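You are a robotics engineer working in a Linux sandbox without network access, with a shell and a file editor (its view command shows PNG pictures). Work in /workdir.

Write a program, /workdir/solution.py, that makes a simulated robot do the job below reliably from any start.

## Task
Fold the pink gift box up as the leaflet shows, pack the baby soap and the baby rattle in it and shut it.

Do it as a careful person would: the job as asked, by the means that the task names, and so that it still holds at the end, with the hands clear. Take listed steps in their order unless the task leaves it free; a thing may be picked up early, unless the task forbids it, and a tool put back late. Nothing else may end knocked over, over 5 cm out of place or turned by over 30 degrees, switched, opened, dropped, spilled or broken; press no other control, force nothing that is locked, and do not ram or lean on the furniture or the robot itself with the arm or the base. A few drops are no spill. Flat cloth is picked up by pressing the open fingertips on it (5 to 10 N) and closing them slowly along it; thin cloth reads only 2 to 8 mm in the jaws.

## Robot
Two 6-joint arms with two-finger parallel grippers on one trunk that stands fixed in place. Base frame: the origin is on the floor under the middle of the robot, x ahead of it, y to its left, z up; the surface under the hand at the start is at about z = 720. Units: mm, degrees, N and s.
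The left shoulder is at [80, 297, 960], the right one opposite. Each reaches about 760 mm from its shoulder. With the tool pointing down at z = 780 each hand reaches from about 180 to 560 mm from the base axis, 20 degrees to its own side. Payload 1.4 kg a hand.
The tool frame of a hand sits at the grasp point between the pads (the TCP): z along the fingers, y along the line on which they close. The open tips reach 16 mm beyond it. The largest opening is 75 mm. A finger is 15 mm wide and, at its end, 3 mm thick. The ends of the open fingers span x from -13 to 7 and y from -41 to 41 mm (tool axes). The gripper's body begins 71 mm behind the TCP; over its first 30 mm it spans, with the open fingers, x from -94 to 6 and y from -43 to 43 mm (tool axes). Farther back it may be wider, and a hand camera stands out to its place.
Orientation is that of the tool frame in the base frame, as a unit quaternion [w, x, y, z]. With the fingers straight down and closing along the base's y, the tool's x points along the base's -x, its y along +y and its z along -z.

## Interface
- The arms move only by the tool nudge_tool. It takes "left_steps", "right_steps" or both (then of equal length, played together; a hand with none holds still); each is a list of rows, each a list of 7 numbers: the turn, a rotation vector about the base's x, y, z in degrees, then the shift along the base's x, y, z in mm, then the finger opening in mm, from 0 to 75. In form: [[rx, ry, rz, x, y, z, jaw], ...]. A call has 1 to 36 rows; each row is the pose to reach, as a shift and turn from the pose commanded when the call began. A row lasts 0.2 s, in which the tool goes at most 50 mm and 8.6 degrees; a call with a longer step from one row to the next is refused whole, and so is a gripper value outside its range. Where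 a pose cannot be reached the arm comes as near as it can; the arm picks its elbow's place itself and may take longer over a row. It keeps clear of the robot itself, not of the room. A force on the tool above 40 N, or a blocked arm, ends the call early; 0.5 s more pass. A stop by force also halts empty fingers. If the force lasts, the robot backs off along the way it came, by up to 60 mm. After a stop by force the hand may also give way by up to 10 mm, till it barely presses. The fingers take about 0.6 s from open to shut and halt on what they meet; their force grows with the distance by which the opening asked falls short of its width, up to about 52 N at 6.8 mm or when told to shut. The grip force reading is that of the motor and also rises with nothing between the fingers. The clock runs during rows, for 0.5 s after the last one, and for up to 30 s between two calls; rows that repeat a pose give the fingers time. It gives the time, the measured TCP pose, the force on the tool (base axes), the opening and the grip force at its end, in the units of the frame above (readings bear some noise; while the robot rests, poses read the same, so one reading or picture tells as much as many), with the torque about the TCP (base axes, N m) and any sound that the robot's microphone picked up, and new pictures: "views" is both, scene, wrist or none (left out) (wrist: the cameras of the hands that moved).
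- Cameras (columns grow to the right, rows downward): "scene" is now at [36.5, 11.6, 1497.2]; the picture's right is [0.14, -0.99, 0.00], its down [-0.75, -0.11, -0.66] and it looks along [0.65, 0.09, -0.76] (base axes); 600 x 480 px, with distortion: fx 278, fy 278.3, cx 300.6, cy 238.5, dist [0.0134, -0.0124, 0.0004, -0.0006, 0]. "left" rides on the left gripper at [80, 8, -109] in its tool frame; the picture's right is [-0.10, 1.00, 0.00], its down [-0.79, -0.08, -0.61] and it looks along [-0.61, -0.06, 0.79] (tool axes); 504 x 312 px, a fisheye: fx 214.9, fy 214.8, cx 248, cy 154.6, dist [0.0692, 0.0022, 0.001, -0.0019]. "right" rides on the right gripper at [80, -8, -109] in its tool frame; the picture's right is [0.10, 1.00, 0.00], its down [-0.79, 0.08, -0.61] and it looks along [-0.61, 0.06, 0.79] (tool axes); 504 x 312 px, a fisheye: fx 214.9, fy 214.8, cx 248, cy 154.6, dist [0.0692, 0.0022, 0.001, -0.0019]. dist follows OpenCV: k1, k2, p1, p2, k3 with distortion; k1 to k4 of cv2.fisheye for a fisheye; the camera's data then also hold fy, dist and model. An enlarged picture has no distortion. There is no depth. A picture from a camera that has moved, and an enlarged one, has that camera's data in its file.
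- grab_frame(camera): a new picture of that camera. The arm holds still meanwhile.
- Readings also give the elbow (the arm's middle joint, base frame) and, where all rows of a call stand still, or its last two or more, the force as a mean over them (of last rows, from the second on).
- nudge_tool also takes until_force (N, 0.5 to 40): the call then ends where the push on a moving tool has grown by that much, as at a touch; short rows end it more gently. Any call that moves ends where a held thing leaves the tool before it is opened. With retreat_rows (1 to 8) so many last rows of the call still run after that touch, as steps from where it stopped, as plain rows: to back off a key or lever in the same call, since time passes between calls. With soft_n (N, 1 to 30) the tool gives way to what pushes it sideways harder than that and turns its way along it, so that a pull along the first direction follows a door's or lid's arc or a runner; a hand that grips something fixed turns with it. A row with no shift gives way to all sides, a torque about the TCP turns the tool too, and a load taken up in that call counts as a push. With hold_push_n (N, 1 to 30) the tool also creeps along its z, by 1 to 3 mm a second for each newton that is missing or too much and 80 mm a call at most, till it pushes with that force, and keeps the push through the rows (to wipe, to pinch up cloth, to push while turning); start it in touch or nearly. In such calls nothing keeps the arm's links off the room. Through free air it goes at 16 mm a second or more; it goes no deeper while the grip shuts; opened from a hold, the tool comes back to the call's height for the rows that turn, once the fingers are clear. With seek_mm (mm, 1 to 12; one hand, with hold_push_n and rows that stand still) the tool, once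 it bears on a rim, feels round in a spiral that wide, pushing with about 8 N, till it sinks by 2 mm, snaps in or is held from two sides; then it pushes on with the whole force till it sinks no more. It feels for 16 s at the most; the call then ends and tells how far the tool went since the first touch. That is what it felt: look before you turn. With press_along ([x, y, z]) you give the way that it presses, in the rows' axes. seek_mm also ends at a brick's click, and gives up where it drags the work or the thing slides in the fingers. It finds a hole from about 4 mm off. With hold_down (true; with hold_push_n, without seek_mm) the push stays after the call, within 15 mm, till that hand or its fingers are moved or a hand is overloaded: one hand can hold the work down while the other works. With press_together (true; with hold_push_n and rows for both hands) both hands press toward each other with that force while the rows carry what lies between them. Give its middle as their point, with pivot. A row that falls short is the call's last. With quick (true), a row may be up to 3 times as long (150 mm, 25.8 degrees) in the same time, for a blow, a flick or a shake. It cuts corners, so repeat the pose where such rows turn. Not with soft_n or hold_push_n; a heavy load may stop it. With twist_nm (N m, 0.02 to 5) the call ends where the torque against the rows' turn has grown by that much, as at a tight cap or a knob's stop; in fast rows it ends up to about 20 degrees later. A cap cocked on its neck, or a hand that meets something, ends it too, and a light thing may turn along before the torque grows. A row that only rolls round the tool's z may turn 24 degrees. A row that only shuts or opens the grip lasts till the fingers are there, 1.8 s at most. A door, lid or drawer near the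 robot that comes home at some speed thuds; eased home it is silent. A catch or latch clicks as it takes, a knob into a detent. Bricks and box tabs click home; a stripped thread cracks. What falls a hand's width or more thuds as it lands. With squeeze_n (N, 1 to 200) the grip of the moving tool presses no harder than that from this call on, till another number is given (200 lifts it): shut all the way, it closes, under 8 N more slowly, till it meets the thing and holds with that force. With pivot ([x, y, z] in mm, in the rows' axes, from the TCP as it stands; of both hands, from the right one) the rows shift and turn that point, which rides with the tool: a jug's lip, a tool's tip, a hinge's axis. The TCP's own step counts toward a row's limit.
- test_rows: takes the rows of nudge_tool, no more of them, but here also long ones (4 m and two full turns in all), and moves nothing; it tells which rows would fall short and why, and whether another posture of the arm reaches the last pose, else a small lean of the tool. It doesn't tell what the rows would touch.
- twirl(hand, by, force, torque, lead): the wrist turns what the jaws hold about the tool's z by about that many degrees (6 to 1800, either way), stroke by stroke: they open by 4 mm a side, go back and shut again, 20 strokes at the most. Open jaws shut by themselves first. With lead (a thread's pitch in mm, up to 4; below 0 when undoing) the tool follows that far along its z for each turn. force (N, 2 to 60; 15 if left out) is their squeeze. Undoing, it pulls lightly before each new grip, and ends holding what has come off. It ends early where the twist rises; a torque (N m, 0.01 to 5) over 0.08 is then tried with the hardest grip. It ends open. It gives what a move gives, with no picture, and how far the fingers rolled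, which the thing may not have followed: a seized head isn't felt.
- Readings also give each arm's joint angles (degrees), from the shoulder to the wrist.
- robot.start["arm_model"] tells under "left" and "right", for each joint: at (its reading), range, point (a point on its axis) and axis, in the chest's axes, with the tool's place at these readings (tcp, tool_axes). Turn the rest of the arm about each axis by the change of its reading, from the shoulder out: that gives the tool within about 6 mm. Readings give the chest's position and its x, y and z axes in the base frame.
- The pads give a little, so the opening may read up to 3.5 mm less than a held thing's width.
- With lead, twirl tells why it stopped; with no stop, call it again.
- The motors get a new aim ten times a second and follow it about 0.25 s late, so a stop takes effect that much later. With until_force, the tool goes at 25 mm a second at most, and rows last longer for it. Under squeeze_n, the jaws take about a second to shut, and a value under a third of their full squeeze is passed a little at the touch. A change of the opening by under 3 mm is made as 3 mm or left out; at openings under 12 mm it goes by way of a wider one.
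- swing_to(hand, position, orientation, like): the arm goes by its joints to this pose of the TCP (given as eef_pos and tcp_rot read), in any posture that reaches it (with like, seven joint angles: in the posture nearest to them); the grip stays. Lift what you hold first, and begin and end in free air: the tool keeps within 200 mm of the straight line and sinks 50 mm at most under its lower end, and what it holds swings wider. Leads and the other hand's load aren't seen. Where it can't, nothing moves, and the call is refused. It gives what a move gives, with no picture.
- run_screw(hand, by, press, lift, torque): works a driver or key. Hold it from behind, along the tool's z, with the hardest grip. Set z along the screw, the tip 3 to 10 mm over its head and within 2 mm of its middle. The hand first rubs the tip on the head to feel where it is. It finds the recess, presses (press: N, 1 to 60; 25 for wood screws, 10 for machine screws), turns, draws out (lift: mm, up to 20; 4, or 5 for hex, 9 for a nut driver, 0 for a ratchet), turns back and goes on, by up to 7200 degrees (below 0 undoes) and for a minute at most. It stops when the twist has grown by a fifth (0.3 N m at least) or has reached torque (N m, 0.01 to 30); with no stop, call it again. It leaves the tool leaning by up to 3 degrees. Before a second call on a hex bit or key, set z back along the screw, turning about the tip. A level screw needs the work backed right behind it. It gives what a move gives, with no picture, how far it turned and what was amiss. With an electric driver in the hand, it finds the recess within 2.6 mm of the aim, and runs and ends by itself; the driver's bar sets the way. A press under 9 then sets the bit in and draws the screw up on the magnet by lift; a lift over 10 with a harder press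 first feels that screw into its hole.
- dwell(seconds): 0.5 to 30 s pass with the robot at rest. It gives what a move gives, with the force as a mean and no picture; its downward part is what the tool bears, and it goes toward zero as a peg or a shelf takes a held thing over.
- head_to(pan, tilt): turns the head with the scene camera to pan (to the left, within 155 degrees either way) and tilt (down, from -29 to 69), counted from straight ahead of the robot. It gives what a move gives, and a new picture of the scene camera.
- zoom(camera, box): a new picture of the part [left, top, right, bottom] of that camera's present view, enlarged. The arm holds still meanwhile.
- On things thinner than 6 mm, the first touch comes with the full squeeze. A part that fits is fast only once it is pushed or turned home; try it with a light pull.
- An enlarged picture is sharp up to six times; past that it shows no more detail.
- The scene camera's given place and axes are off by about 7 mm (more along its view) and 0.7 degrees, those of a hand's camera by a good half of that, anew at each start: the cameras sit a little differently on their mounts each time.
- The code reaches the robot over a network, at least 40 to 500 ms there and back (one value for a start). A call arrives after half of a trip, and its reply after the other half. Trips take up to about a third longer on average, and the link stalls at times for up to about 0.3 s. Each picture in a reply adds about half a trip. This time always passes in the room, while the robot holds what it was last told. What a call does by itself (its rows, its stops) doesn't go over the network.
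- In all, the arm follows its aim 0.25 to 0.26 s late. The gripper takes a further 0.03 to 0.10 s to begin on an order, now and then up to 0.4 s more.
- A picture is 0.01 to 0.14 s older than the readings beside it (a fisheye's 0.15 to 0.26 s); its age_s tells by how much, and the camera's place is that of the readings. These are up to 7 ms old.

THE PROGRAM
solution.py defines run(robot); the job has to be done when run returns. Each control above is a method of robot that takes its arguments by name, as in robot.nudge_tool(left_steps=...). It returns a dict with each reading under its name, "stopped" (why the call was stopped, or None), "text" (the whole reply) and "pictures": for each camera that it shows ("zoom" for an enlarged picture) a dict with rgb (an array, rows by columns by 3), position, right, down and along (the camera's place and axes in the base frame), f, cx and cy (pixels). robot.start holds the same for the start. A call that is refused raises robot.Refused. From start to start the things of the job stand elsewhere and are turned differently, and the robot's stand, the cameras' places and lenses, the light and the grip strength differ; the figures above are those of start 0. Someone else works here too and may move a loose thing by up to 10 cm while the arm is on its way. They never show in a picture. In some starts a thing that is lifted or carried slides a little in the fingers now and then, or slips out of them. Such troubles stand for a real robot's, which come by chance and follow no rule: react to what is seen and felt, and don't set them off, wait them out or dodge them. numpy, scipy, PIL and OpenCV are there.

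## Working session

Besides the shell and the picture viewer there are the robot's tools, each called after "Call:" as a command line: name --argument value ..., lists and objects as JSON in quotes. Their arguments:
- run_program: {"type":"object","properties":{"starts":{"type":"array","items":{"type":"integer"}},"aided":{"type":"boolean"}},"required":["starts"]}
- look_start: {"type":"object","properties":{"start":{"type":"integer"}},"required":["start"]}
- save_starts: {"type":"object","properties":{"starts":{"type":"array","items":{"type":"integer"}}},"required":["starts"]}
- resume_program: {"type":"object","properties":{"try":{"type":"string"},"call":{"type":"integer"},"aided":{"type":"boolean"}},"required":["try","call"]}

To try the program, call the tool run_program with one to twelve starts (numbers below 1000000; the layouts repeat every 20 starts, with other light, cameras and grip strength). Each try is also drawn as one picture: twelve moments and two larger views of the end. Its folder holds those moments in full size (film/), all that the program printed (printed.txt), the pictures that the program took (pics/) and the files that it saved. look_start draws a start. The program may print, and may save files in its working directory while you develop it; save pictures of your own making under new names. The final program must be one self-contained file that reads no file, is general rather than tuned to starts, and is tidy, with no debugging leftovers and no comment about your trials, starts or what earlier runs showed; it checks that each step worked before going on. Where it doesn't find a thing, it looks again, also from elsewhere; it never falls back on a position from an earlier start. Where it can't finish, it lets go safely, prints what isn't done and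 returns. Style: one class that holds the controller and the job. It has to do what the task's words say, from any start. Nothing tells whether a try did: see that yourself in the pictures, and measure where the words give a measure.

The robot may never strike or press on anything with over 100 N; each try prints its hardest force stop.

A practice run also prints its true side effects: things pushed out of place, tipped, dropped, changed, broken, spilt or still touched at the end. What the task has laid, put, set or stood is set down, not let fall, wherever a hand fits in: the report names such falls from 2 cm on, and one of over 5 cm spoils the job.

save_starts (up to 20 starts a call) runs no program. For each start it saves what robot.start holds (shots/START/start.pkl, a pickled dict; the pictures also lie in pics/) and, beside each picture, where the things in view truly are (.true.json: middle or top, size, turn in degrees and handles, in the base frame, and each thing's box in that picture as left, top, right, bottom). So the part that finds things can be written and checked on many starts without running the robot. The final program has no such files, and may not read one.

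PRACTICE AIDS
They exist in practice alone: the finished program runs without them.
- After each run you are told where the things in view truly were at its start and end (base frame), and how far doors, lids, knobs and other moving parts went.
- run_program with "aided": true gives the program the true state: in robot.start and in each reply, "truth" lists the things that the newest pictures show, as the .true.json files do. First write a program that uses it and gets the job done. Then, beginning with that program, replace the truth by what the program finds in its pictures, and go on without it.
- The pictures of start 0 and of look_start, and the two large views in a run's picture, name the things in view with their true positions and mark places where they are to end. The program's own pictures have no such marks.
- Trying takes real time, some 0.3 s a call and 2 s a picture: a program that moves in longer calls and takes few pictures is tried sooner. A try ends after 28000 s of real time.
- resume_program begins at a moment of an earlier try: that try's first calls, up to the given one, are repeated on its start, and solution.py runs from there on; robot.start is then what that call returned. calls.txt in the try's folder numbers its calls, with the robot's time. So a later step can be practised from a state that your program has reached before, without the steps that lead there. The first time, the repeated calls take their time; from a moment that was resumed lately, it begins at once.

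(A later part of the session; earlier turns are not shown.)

```bash
cd /workdir && ls dev runs | head -100 && cat b.sh && cat dev/prim3.py && cat dev/e11.py
```

```text
dev:
aid.py
base.py
cal.pkl
ctl.py
ctl3.py
dry.py
e1.py
e10.py
e11.py
e2.py
e3.py
e4.py
e5.py
e6.py
e7.py
e8.py
e9.py
fit0.py
model.py
mont.py
prim.py
prim2.py
prim3.py
prim4.py
st0.py
t1.py
t10.py
t2.py
t3.py
t4.py
t5.py
t6.py
t7.py
t8.py
t9.py
tips.py

runs:
002_start0
003_start0
004_start0
004_start3
005_start0
006_start0
007_start9
008_start0
009_start0
010_start0
011_start0
012_start0
013_start0
014_start0
015_start0
016_start0
017_start0
018_start0
019_start0
020_start0
021_start0
022_start0
023_start0
024_start0
025_start0
#!/bin/bash
cd /workdir; cat "$@" > solution.py; python3 -m py_compile solution.py
def frame(y,z): y=unit(y); z=unit(z); return np.array([np.cross(y,z),y,z]).T
class Job3(Job2):
    def snap(s,tag=''): s.zoom('scene',[200,200,380,344],tag)
    def yz(s,O,lam,w,x=0,F=(0,0),f=-1,dj=0,at=1,p=0):
        """outer tip at O=(y,z), closing line rising inward by lam"""
        c=np.array([0,cosd(lam),sind(lam)]); R=s.Rb@frame(f*c,[0,sind(lam),-cosd(lam)])@Ry(p)
        return Way(s.W(np.array([x,*O])+c*w/2)-R@TIP,R,w-1.2+dj,s.Rb@[0,*F],[0,-f*w/2*at,16])
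    def lift_front(s,h):
        ps=s.ang['top']+s.ang['inner']; G=np.array([-126.6-30*cosd(ps)+66.7,30*sind(ps)])
        def row(a,w,dz=0,F=(0,0)):
            lam=90-ps-a*.72; g=np.array([G[0]*cosd(a)+G[1]*sind(a)-66.7,-G[0]*sind(a)+G[1]*cosd(a)+1.5])+dz*np.array([-sind(lam),cosd(lam)])
            return s.yz(g-w/2*np.array([cosd(lam),sind(lam)]),lam,w,F=F,at=0)
        s.fly(h,row(0,35,60)); s.go(h,[row(0,35),row(0,2.4),row(0,2.4),row(0,2.4)],v=12); s.st('gripped',h)
        s.go(h,[row(a,2.4,F=(3*sind(a+25),3*cosd(a+25))) for a in (10,20,28,33,33,33,33,33)]); s.st('lifted',h); s.snap()
        s.go(h,[row(a,2.4) for a in (22,12)]+[row(12,35),row(12,35,40)]); s.st('rest',h)
    def roll_over(s,h,x=45,p=24):
        one=lambda O,F=(0,0):s.yz(O,45,76.2,x=x,F=F)
        s.fly(h,one((-165,70))); s.go(h,[one((-150,8))],v=15); s.go(h,[one((-135,6)),one((-112,7),(1.5,1)),one((-100,16),(3,2)),one((-92,27),(4,3)),one((-80,36),(6,2)),one((-69,40),(7,0))]); s.st('up',h)
        def two(I,zo,F,k,dj=0):
            d=np.array(I)-(-68.2,zo); return s.yz((-68.2,zo),np.degrees(np.arctan2(d[1],d[0])),np.linalg.norm(d),F=F,dj=dj,x=x,p=p*k)
        s.go(h,[two((-26,72),36,(6.5,0),.1),two((-25,58),36,(4,-3),.3),two((-27,45),34,(3,-5),.6),two((-35,30),28,(3,-6),.9)],squeeze_n=25); s.st('135',h)
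        s.go(h,[two((-47,22),22,(3,-6),1),two((-54,20),20,(3,-5),1),two((-58,20),20,(3,-5),1,-3)]); s.st('180',h); s.snap()
        for z,F in((14,10),(11,18),(10,26),(9,33)):
            w=two((-58,z),z,(3,-F),1,-4).but(at=[-90,0,-71]); s.go(h,[w,w],squeeze_n=12); s.st(('down',F),h)
        s.snap()
        s.go(h,[two((-50,16),16,(0,0),1)]*2); s.st('open',h)
        s.go(h,[two((-50,16),16,(0,0),1).but(UP*80)],v=15); s.st('away',h)
def run(robot):
    s=Job4(robot)
    try: job(s,robot)
    finally: s.dump()
def job(s,robot):
    s.sync(); s.st('start')
    s.hold('right',(11,22),Rz(14)@frame([-1,0,0],-UP)@Ry(28),j=4,N=20); s.st('holder','right')
    s.lift_front('left'); s.roll_over('left'); s.unhold('right'); s.fly('right',s.park('right')); s.fly('left',s.park('left')); s.snap(); s.st('end')
```

```bash
cd /workdir && cat dev/base.py dev/ctl3.py dev/prim.py
```

```text
import numpy as np, cv2, time, pickle
from scipy.spatial.transform import Rotation as Rot
np.set_printoptions(precision=1, suppress=True, linewidth=160)
def rv(v): return Rot.from_rotvec(np.radians(v)).as_matrix()
def tov(R): return np.degrees(Rot.from_matrix(R).as_rotvec())
def Rz(a): return rv([0,0,a])
def Rx(a): return rv([a,0,0])
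def Ry(a): return rv([0,a,0])
def quat(q): return Rot.from_quat([q[1],q[2],q[3],q[0]]).as_matrix()
DOWN=np.diag([-1.,1.,-1.])
class Arm:
    def __init__(s,m,chest=(0,0,960)):
        k=[0,1,3,4,5,6]
        s.at=np.array(m['at'])[k]; s.rng=np.array(m['range'])[k]
        s.pt=np.array(m['point'])[k]+chest; s.ax=np.array(m['axis'])[k]; s.ax/=np.linalg.norm(s.ax,axis=1)[:,None]
        s.tcp=np.array(m['tcp'])+chest
        U,_,V=np.linalg.svd(np.array(m['tool_axes']).T); s.R0=U@V
    def fk(s,q,full=False):
        R=np.eye(3); t=np.zeros(3); P=[];A=[]
        for i in range(6):
            P.append(R@s.pt[i]+t);A.append(R@s.ax[i])
            Ri=cv2.Rodrigues(s.ax[i]*np.radians(q[i]-s.at[i]))[0]
            t=R@(s.pt[i]-Ri@s.pt[i])+t; R=R@Ri
        p=R@s.tcp+t
        if full: return p,R@s.R0,np.array(P),np.array(A)
        return p,R@s.R0
    def ik(s,p,R,q=None,n=60):
        q=np.array(s.at if q is None else q,float)
        for _ in range(n):
            pp,RR,P,A=s.fk(q,True)
            e=np.r_[p-pp,200*cv2.Rodrigues(R@RR.T)[0].ravel()]
            if np.linalg.norm(e)<0.05: break
            J=np.r_[np.cross(A,pp-P).T,200*A.T]
            d=np.degrees(np.linalg.solve(J.T@J+50*np.eye(6),J.T@e))
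            q=np.clip(q+d*min(1,25/max(abs(d).max(),1e-9)),s.rng[:,0],s.rng[:,1])
        return q,np.linalg.norm(e)
def project(c,P):
    d=np.asarray(P,float)-c['position']
    x,y,z=d@c['right'],d@c['down'],d@c['along']
    return proj_cam(c,np.stack([x,y,z],-1))
def proj_cam(c,X):
    x,y,z=X[...,0],X[...,1],X[...,2]
    if c.get('model')=='fisheye':
        r=np.hypot(x,y)+1e-9; t=np.arctan2(r,z); k=c['dist']; t2=t*t
        s=t*(1+t2*(k[0]+t2*(k[1]+t2*(k[2]+t2*k[3]))))/r; u,v=x*s,y*s
    else:
        u,v=x/z,y/z
        if 'dist' in c:
            k=c['dist']; r2=u*u+v*v; g=1+r2*(k[0]+r2*(k[1]+r2*k[4]))
            u,v=u*g+2*k[2]*u*v+k[3]*(r2+2*u*u),v*g+k[2]*(r2+2*v*v)+2*k[3]*u*v
    return np.stack([c['cx']+c['f']*u,c['cy']+c.get('fy',c['f'])*v],-1)
class Ctl:
    def __init__(s,robot):
        s.robot=robot; s.r=robot.start
        s.cmd={h:s.pose(h) for h in ('left','right')}
        s.jaw={h:75. for h in s.cmd}
        s.pics=[]
    def pose(s,h): return np.array(s.r[h+'_eef_pos'],float),quat(s.r[h+'_tcp_rot'])
    def show(s,tag,h):
        p,R=s.pose(h); c=s.cmd[h]
        print(tag,h,'t',s.r['time_s'],'p',p,'dp',p-c[0],'dR',tov(R@c[1].T),'F',s.r[h+'_ft_force'],'jaw',s.r[h+'_opening'],'q',s.r[h+'_joint angles'],s.r['stopped'] or '')
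    def play(s,paths,**kw):
        n=max(len(v) for v in paths.values())
        for k in range(0,n,36):
            a={}
            for h,v in paths.items():
                v=v+[v[-1]]*(n-len(v)); p0,R0=s.cmd[h]
                a[h+'_steps']=[[*map(float,tov(R@R0.T)),*map(float,p-p0),float(j)] for p,R,j in v[k:k+36]]
                p,R,j=v[k:k+36][-1]; s.cmd[h]=(p,R); s.jaw[h]=j
            s.r=s.robot.nudge_tool(**a,**kw)
            if s.r['stopped']:
                print('STOP',s.r['stopped']); break
        return s.r
    def line(s,h,way,v=30,w=7):
        p0,R0=s.cmd[h]; j0=s.jaw[h]; out=[]
        for p,R,j in way:
            p=p0 if p is None else np.array(p,float); R=R0 if R is None else R; j=j0 if j is None else j
            d=tov(R@R0.T); n=int(max(1,np.ceil(np.linalg.norm(p-p0)/v),np.ceil(np.linalg.norm(d)/w)))
            out+=[(p0+(p-p0)*i/n,rv(d*i/n)@R0,j) for i in range(1,n+1)]
            p0,R0,j0=p,R,j
        return out
    def go(s,h,p=None,R=None,j=None,v=30,w=7,**kw): return s.play({h:s.line(h,[(p,R,j)],v,w)},**kw)
    def keep(s,r,tag=''):
        for k,c in r['pictures'].items():
            s.pics.append(dict(c,cam=k,tag=tag,state={a:b for a,b in s.r.items() if a not in('pictures','text','arm_model')},truth=r.get('truth'),cmd=dict(s.cmd)))
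        return r
    def grab(s,cam,tag=''): return s.keep(s.robot.grab_frame(camera=cam),tag)
    def zoom(s,cam,box,tag=''): return s.keep(s.robot.zoom(camera=cam,box=[int(b) for b in box]),tag or cam)
    def dump(s): pickle.dump(s.pics,open('pics.pkl','wb'))
import copy
STIFF=np.array([76,76,76,9.2,9.2,9.2]); FLEX=np.array([.04,.04,.04,.53,.53,.53])
BAND=np.array([.4,1.45,1.1,1.,.9,.55])
UP=np.array([0,0,1.]); TIP=np.array([0,0,16.]); Z3=np.zeros(3)
def sind(a): return np.sin(np.radians(a))
def cosd(a): return np.cos(np.radians(a))
def unit(v): v=np.asarray(v,float); return v/np.linalg.norm(v)
class Way:
    def __init__(s,p,R,j,F=Z3,at=TIP): s.p=np.array(p,float); s.R=R; s.j=j; s.F=np.array(F,float); s.at=np.array(at,float)
    def but(s,dp=Z3,**k):
        w=copy.copy(s); w.p=s.p+dp
        for a,b in k.items(): setattr(w,a,b if a=='j' else np.array(b,float))
        return w
class Hand:
    def __init__(s,name,start):
        s.name=name; s.arm=Arm(start['arm_model'][name]); s.qc=s.arm.at.copy(); s.q=s.qc.copy()
        s.aim=(s.qc,75.); s.lost=False; s.off=np.zeros(6); s.ff=np.zeros(6); s.way=Way(*s.true(s.q),75.)
    def sag(s,q):
        p,R,P,A=s.arm.fk(q,True)
        return (np.cross(p-R@[44,0,90]-P,[0,0,-1])*A).sum(1)*[0,.5/400,0,.8/100,0,0]
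    def true(s,q): return s.arm.fk(q+s.off+s.sag(q))
    def solve(s,p,R,q):
        d=s.off+s.sag(q); qt,e=s.arm.ik(p,R,q+d)
        if e>1: raise RuntimeError(f'unreachable {s.name} {p} {qt} {e}')
        return qt-s.off-s.sag(qt-d)
class Ctl3:
    def __init__(s,robot):
        s.robot=robot; s.r=robot.start; s.pics=[]; s.log=[]
        s.H={h:Hand(h,robot.start if 'arm_model' in robot.start else START) for h in('left','right')}
    def read(s,h): return np.array(s.r[h+'_joint angles'])[[0,1,3,4,5,6]]
    def pose(s,h):
        H=s.H[h]; q=s.read(h); d=H.qc-q; t=np.radians(d-np.clip(d,-BAND/2,BAND/2))*STIFF
        return H.true(q-FLEX*t)
    def line(s,h,ways,v=25,w=6):
        H=s.H[h]; q=H.q; a=H.way; out=[]
        for b in ways:
            d=tov(b.R@a.R.T); n=int(max(1,np.ceil(np.linalg.norm(b.p-a.p)/v),np.ceil(np.linalg.norm(d)/w),np.ceil(np.linalg.norm(b.F-a.F)/4),np.ceil(abs(b.j-a.j)/20)))
            for k in np.arange(1,n+1)/n:
                c=Way(a.p+(b.p-a.p)*k,rv(d*k)@a.R,a.j+(b.j-a.j)*k,a.F+(b.F-a.F)*k,a.at+(b.at-a.at)*k); q=H.solve(c.p,c.R,q); out.append((q,c))
            a=b
        return out
    def joints(s,h,b):
        H=s.H[h]; q=H.solve(b.p,b.R,H.q); n=int(np.ceil(max(1,abs(q-H.q).max()/5)))
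        return [(H.q+(q-H.q)*i/n,b) for i in range(1,n+1)]
    def play(s,paths,**kw):
        C={}
        for h,v in paths.items():
            H=s.H[h]; C[h]=[]
            for q,c in v:
                p,R,P,A=H.arm.fk(q,True); dq=np.degrees(np.cross(A,p+R@c.at-P)@c.F/1000/STIFF)
                H.ff=np.clip(H.ff+(q-H.q)*12,-BAND,BAND); H.q=q; H.way=c; C[h].append((q+H.ff+dq,c.j))
        n=max(map(len,C.values())); todo=[{h:C[h][min(k,len(C[h])-1)] for h in C} for k in range(n)]
        for h in C: s.H[h].aim=C[h][-1]
        while todo:
            hs=list(todo[0]); seq=[]; last={h:s.H[h].qc for h in hs}
            for cur in todo:
                m=1
                for h in hs:
                    (a,A),(b,B)=s.H[h].arm.fk(last[h]),s.H[h].arm.fk(cur[h][0])
                    m=max(m,int(np.ceil(max(np.linalg.norm(a-b)/45,np.linalg.norm(tov(A@B.T))/7.8))))
                seq+=[{h:(last[h]+(cur[h][0]-last[h])*i/m,cur[h][1]) for h in hs} for i in range(1,m+1)]
                last={h:cur[h][0] for h in hs}
            a={}; todo=seq[36:]
            for h in hs:
                H=s.H[h]; p0,R0=H.arm.fk(H.qc); a[h+'_steps']=[]
                for row in seq[:36]:
                    H.qc,j=row[h]; p,R=H.arm.fk(H.qc)
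                    a[h+'_steps'].append([*map(float,tov(R@R0.T)),*map(float,p-p0),float(np.clip(j,0,75))])
            s.r=s.robot.nudge_tool(**a,**kw)
            s.log.append((copy.deepcopy({h:(H.q,H.qc) for h,H in s.H.items()}),{a:b for a,b in s.r.items() if a not in('pictures',)}))
            odd=[l for l in s.r['text'].split('\n') if not l.startswith(('time_s','left_','right_','chest','head','left joints','right joints'))]
            if odd: print('NOTE',odd)
            if s.r['stopped'] and 'held thing' in s.r['stopped']:
                k=int(s.r['stopped'].split('row ')[1].split()[0]); todo=[{h:H.aim for h,H in s.H.items()}|row for row in seq[k-1:]]
                for h,H in s.H.items(): H.qc=s.read(h); H.lost=True
            elif 'out of reach' in s.r['text'] or s.r['stopped']: raise RuntimeError('short')
        return s.r
    def go(s,h,ways,v=6,w=4,**kw): return s.play({h:s.line(h,ways,v,w)},**kw)
    def fly(s,h,b):
        H=s.H[h]
        if H.lost:
            p,R=H.arm.fk(H.qc); x=Rot.from_matrix(R).as_quat(); s.robot.swing_to(hand=h,position=p.tolist(),orientation=[x[3],*x[:3]]); H.lost=False
        return s.play({h:s.joints(h,b)})
    def keep(s,r,tag=''):
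        for k,c in r['pictures'].items():
            s.pics.append(dict(c,cam=k,tag=tag,state={a:b for a,b in s.r.items() if a not in('pictures','text','arm_model')},truth=r.get('truth')))
        return r
    def grab(s,cam,tag=''): return s.keep(s.robot.grab_frame(camera=cam),tag)
    def zoom(s,cam,box,tag=''): return s.keep(s.robot.zoom(camera=cam,box=[int(b) for b in box]),tag or cam)
    def dump(s): pickle.dump(s.log,open('log.pkl','wb')); pickle.dump(s.pics,open('pics.pkl','wb'))
OFF={'left':np.array([-0.07,-1.38,1.19,-1.22,0.04,0.15]),'right':np.array([1.23,-1.0,1.2,-2.15,2.56,0])}
class Job(Ctl3):
    def __init__(s,robot):
        super().__init__(robot); s.ang={}
        for h,H in s.H.items(): H.off=OFF[h]; H.way=Way(*H.true(H.q),75.)
        s.see()
    def sync(s):
        for h,H in s.H.items():
            w=s.park(h); H.q=H.solve(w.p,w.R,H.arm.at); H.qc=H.q.copy(); H.aim=(H.qc,75.); H.way=w; p,R=H.arm.fk(H.q); x=Rot.from_matrix(R).as_quat()
            s.r=s.robot.swing_to(hand=h,position=p.tolist(),orientation=[x[3],*x[:3]])
        s.r=s.robot.grab_frame(camera='scene')|{k:v for k,v in s.r.items() if k not in('truth','pictures')}; s.see()
    def see(s):
        b,a=truth(s.r)
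        if b: s.Rb,s.tb=Rz(b[1]),np.array([b[0][0],b[0][1],720.]); s.box=b
        s.ang.update(a)
    def W(s,*p): return s.Rb@np.array(p if len(p)==3 else p[0],float)+s.tb
    def st(s,tag,h=None):
        old=dict(s.ang); s.see(); o=''
        if h:
            p,R=s.pose(h); j=s.r[h+'_opening']; o=f"{(p+R@[0,j/2+.6,16]-s.tb)@s.Rb} {(p+R@[0,-j/2-.6,16]-s.tb)@s.Rb} j {j} {s.r[h+'_finger_force']} F {np.round(s.r[h+'_ft_force']).astype(int)}"
        print(tag,len(s.log),o,np.array(s.box[0][:2],int),int(s.box[1]),s.box[2] or '',' '.join(f'{k}={v}' for k,v in s.ang.items() if abs(v-old.get(k,0))>.25))
    def park(s,h): return Way([300,380 if h=='left' else -380,930],DOWN,75)
    def span(s,A,B,f,j=None,N=0,M=0,pitch=0):
        """tips at A (anchor) and B, box frame; N presses at A, M at B"""
        A,B=s.W(A),s.W(B); w=np.linalg.norm(A-B); y=f*(A-B)/w; z=unit(-UP+y*y[2]); R=np.array([np.cross(y,z),y,z]).T@Ry(-pitch)
        return Way((A+B)/2-R@TIP,R,w-1.2 if j is None else j,-UP*(N+M),[0,f*w/2*(N-M)/max(N+M,1e-6),16])
    def drag(s,h,at,goal,yaw,R,N=15):
        P=s.W(*at,19); R=s.Rb@R; R0=s.Rb; w=Way(P,R,75)
        s.fly(h,w.but(UP*55)); s.go(h,[w.but(UP*10)],v=15); s.go(h,[w,w.but(F=-UP*N)],v=3)
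        Rg=Rz(yaw); Pg=Rg@[*at,19]+[*goal,720]; d=unit(Pg-P); e=Way(Pg+d*5,Rg@R0.T@R,75,d*8-UP*N)
        s.go(h,[w.but(F=e.F),e,e,e.but(F=Z3)],w=3); s.go(h,[e.but(UP*60,F=Z3)],v=15); s.st('dragged')
    def fold(s,h,c,u,L,f,names,end=165,N=22,amax=52):
        c=np.array([*c,0.]); U=np.array([*u,0.]); P=lambda a,z:c+U*a+UP*z
        def row(a,phi,w,dz=0,**k):
            A=P(-a,3+3*max(0,sind(phi))+dz); return s.span(A,A+w*(U*cosd(phi)+UP*sind(phi)),f,**k)
        face=lambda a,phi,t:a*cosd(phi)+L*cosd(t-phi)+1.5*sind(t-phi)-1.5*sind(phi)
        s.fly(h,row(20,-2.2,76.2,75))
        for stage in range(6):
            t0=sum(s.ang[n] for n in names); e=face(0,0,t0); a=min(amax,76.2-e-4); w=a+e
            s.go(h,[row(a,-2.2,76.2,10)],v=20); s.go(h,[row(a,-2.2,76.2),row(a,-2.2,76.2,N=N-5,M=5)],v=3)
            if a>42:
                top=35; rows=[]
                for k in np.linspace(0,1,9):
                    t=t0+(90+top-t0)*k; rows.append(row(a,top*k,face(a,top*k,t),N=N-4,M=4*k))
                r=a*sind(top)+1; s.go(h,rows,squeeze_n=30); s.st('flat',h); back=[]
                for t in np.linspace(90+top,end,7)[1:]:
                    B=np.array([r*cosd(t)+1.5*sind(t)+a,r*sind(t)-1.5*cosd(t)-2.5]); phi=np.degrees(np.arctan2(B[1],B[0]))
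                    back.append(row(a,phi,np.linalg.norm(B),N=15,M=-cosd(t)*(.4*t+9)*.006/r*1000))
                s.go(h,back+[back[-1]]*2); s.st(('over',end),h); s.grab(h)
                s.go(h,back[::-1]+rows[::-1][:6]+[row(a,12,76.2,N=8),row(a,12,76.2)]); s.go(h,[row(a,12,76.2,20),row(a,0,76.2,80)],v=15); s.st('rest',h)
                return
            top=20 if t0<4 else 35
            s.go(h,[row(a,-2.2,w,j=w-4,N=N-5,M=5)]*2+[row(a,-2.2,w,j=w-12,N=N-5,M=5)]*2,squeeze_n=9 if t0<4 else 6); s.st('sq',h)
            j=s.r[h+'_opening']; a=j+1.2-e; phi=-2.2; hh=L*sind(t0+2)
            while True:
                j0=j; phi=min(top,phi+(22.2 if t0<4 else 12.4))
                d=np.degrees(np.arcsin(min(1,(hh+a*sind(phi))/L))); w=min(j+1.2,face(a,phi,phi+d))
                s.go(h,[row(a,phi,w-(3 if d>40 else 0),j=w-12,N=N)]); s.st(('  phi',round(phi)),h); j=s.r[h+'_opening']
                if phi>=top and (d<38 or j>j0-2 or j<a*cosd(phi)+3): break
            s.go(h,[row(a,phi,j+1.2,j=w-12,N=10),row(a,phi,76.2,N=6),row(a,phi,76.2,N=6),row(a,phi,76.2),row(a,phi,76.2,8)],w=6); s.st('open',h)
    def ear(s,h,sx,sy,f,end=140,r=33,N=18):
        c=np.array([86.5*sx,63.4*sy,0]); P=lambda x,y,z:c+[x*sx,y*sy,z]
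        def row(t,dz=0,clear=0,**k):
            n=np.array([cosd(t),sind(t)]); d=np.array([-sind(t),cosd(t)]); B=d*r+n*(1.5+clear)+[0,5.4]
            return s.span(P(-61,14,6.5+dz),P(*B,14+dz),f,pitch=30,**k)
        s.fly(h,row(0,75,8)); s.go(h,[row(0,10,8)],v=15); s.go(h,[row(0,0,8),row(0,0,8,N=N)],v=3); s.st('land',h)
        for ts in ((0,15,30,45),(60,75,90),(105,120,130,end)):
            s.go(h,[row(t,N=N) for t in ts],squeeze_n=20); s.st(ts[-1],h)
        s.grab(h)
        s.go(h,[row(t,N=N) for t in (120,100,80,60,45)]+[row(45),row(45,10)]); s.go(h,[row(45,80)],v=15); s.st('rest',h)
def run(robot):
    s=Job(robot)
    try: job(s,robot)
    finally: s.dump()
```

Call:
resume_program --try "025_start0" --call 139 --aided true

```text
start 0: the program crashed; ended at 502 s after 22 calls; force stops 0; side effects: gift box is still touched; gift box front is still touched; gift box inner is still touched; gift box roll is still touched; picture: runs/026_start0/film.png
truly, at the start (base frame, mm): pink gift box middle [429.0, 115.0, 721.0], turned 178.0 degrees; baby soap middle [547.0, 313.0, 729.0], turned 113.0 degrees; pink gift box inside top [429.0, 113.0, 723.0], turned 178.0 degrees; baby rattle middle [533.0, -309.0, 729.0], turned 130.0 degrees; pink gift box inner wall middle [434.0, 268.0, 721.0], turned to -0.0 degrees (shut 90.0, open 0.0); pink gift box wall top middle [433.0, 238.0, 721.0], turned to -0.0 degrees (shut 90.0, open 0.0); pink gift box front wall middle [432.0, 208.0, 721.0], turned to -0.0 degrees (shut 90.0, open 0.0); pink gift box right front ear middle [319.0, 211.0, 721.0], turned to -0.0 degrees (shut 90.0, open 0.0); pink gift box left front ear middle [545.0, 204.0, 721.0], turned to -0.0 degrees (shut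 90.0, open 0.0); pink gift box right side middle [316.0, 119.0, 721.0], turned to -0.0 degrees (shut 90.0, open 0.0); pink gift box left side middle [542.0, 112.0, 721.0], turned to -0.0 degrees (shut 90.0, open 0.0); pink gift box back wall middle [426.0, 22.0, 721.0], turned to -0.0 degrees (shut 90.0, open 0.0); pink gift box right back ear middle [313.0, 26.0, 721.0], turned to 0.0 degrees (shut 90.0, open 0.0); pink gift box left back ear middle [539.0, 19.0, 721.0], turned to 0.0 degrees (shut 90.0, open 0.0); pink gift box lid middle [423.0, -66.0, 721.0], turned to -0.0 degrees (shut 90.0, open 0.0); pink gift box right lid wing middle [321.0, -66.0, 721.0], turned to 0.0 degrees (shut 90.0, open 0.0)
truly, at the end (base frame, mm): pink gift box middle [372.0, 47.0, 721.0], turned 178.0 degrees; baby soap middle [547.0, 313.0, 729.0], turned 113.0 degrees; pink gift box inside top [372.0, 45.0, 723.0], turned 178.0 degrees; baby rattle middle [533.0, -309.0, 729.0], turned 130.0 degrees; pink gift box right front ear middle [315.0, 112.0, 749.0], turned to 89.9 degrees (shut 90.0, open 0.0); pink gift box inner wall middle [373.0, 103.0, 754.0], turned to 122.8 degrees (shut 90.0, open 0.0); pink gift box front wall middle [374.0, 113.0, 748.0], turned to 90.4 degrees (shut 90.0, open 0.0); pink gift box wall top middle [374.0, 111.0, 777.0], turned to 43.8 degrees (shut 90.0, open 0.0); pink gift box right back ear middle [312.0, -16.0, 749.0], turned to 87.4 degrees (shut 90.0, open 0.0); pink gift box back wall middle [369.0, -46.0, 722.0], turned to 0.0 degrees (shut 90.0, open 0.0); pink gift box left back ear middle [429.0, -19.0, 749.0], turned to 88.3 degrees (shut 90.0, open 0.0); pink gift box right side middle [284.0, 49.0, 748.0], turned to 87.3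 degrees (shut 90.0, open 0.0); pink gift box left front ear middle [432.0, 109.0, 749.0], turned to 89.9 degrees (shut 90.0, open 0.0); pink gift box left side middle [460.0, 45.0, 748.0], turned to 87.3 degrees (shut 90.0, open 0.0); pink gift box lid middle [367.0, -134.0, 722.0], turned to -0.0 degrees (shut 90.0, open 0.0); pink gift box right lid wing middle [265.0, -134.0, 722.0], turned to 0.1 degrees (shut 90.0, open 0.0)
truly, parts that move: pink gift box inner wall turns from 90 (shut) to 0 (open) degrees: -0 at the start, -0 to 126.7 on the way, 122.8 at the end; pink gift box wall top turns from 90 (shut) to 0 (open) degrees: -0 at the start, -0 to 43.8 on the way, 43.8 at the end; pink gift box front wall turns from 90 (shut) to 0 (open) degrees: -0 at the start, -0 to 90.5 on the way, 90.4 at the end; pink gift box right front ear turns from 90 (shut) to 0 (open) degrees: -0 at the start, -13.3 to 156.6 on the way, 89.9 at the end; pink gift box left front ear turns from 90 (shut) to 0 (open) degrees: -0 at the start, -12.3 to 158.8 on the way, 89.9 at the end; pink gift box right side turns from 90 (shut) to 0 (open) degrees: -0 at the start, -0 to 88.4 on the way, 87.3 at the end; pink gift box left side turns from 90 (shut) to 0 (open) degrees: -0 at the start, -0 to 87.3 on the way, 87.3 at the end; pink gift box back wall turns from 90 (shut) to 0 (open) degrees: -0 at the start, -0.4 to -0 on the way, 0 at the end
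   26.3] j 2.3 27.2 F [0 0 3] [372  47] 178  
lifted 6 [   5.1 -108.8   60.9] [   5.1 -105.4   60.1] j 2.3 27.5 F [-7  5  0] [372  47] 178  inner=62.8 front=36.2
rest 7 [   0.7 -144.1   82.7] [   0.6 -109.5   84.4] j 33.5 0.0 F [-1  0 -2] [372  47] 178  inner=67.4 front=15.3
up 10 [ 48.2 -66.2  38.7] [ 48.6 -13.   93. ] j 74.9 0.0 F [ 1  6 -4] [372  47] 178  earFR=91.4 front=90.5 earFL=91.3
NOTE ['stopped in row 15 (left hand): the held thing left the tool; the commanded pose is now the measured one']
135 12 [ 43.  -65.3  26.9] [ 43.  -32.2  29.3] j 32.0 3.6 F [-4  6  8] [372  47] 178  inner=126.7 top=15.2 earFR=90.0 earFL=90.0 sideR=85.9 sideL=85.9
180 13 [ 43.  -66.4  26.5] [ 42.7 -42.6  27.2] j 22.6 14.5 F [4 0 8] [372  47] 178  inner=126.1 top=28.5 sideR=86.4 sideL=86.4
('down', 10) 14 [ 42.4 -65.8  25.7] [ 42.5 -45.5  26.3] j 19.1 9.5 F [ 0  1 18] [372  47] 178  inner=124.3 top=35.9 sideR=87.0 sideL=87.0
('down', 18) 15 [ 43.1 -66.5  25.1] [ 43.3 -46.6  25.7] j 18.7 6.8 F [-3  2 29] [372  47] 178  inner=123.5 top=37.8
('down', 26) 16 [ 46.7 -68.3  22.3] [ 47.2 -49.5  22.8] j 17.6 8.2 F [-1  1 33] [372  47] 178  inner=122.7 top=41.4
NOTE ['stops so far: 1', 'stopped in row 3 (left hand): the arm was blocked; the commanded pose is now the measured one']
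Traceback (most recent call last):
  File "solution.py", line 371, in run
    try: job(s,robot)
         ~~~^^^^^^^^^
  File "solution.py", line 376, in job
    s.lift_front('left'); s.roll_over('left'); s.unhold('right'); s.fly('right',s.park('right')); s.fly('left',s.park('left')); s.snap(); s.st('end')
                          ~~~~~~~~~~~^^^^^^^^
  File "solution.py", line 334, in roll_over
    w=two((-58,z),z,(3,-F),1,-4).but(at=[-90,0,-71]); s.go(h,[w,w],squeeze_n=12); s.st(('down',F),h)
                                                      ~~~~^^^^^^^^^^^^^^^^^^^^^^
  File "solution.py", line 168, in go
    def go(s,h,ways,v=6,w=4,**kw): return s.play({h:s.line(h,ways,v,w)},**kw)
                                          ~~~~~~^^^^^^^^^^^^^^^^^^^^^^^^^^^^^
  File "solution.py", line 166, in play
    elif 'out of reach' in s.r['text'] or s.r['stopped']: raise RuntimeError('short')
                                                          ^^^^^^^^^^^^^^^^^^^^^^^^^^^
RuntimeError: short
```

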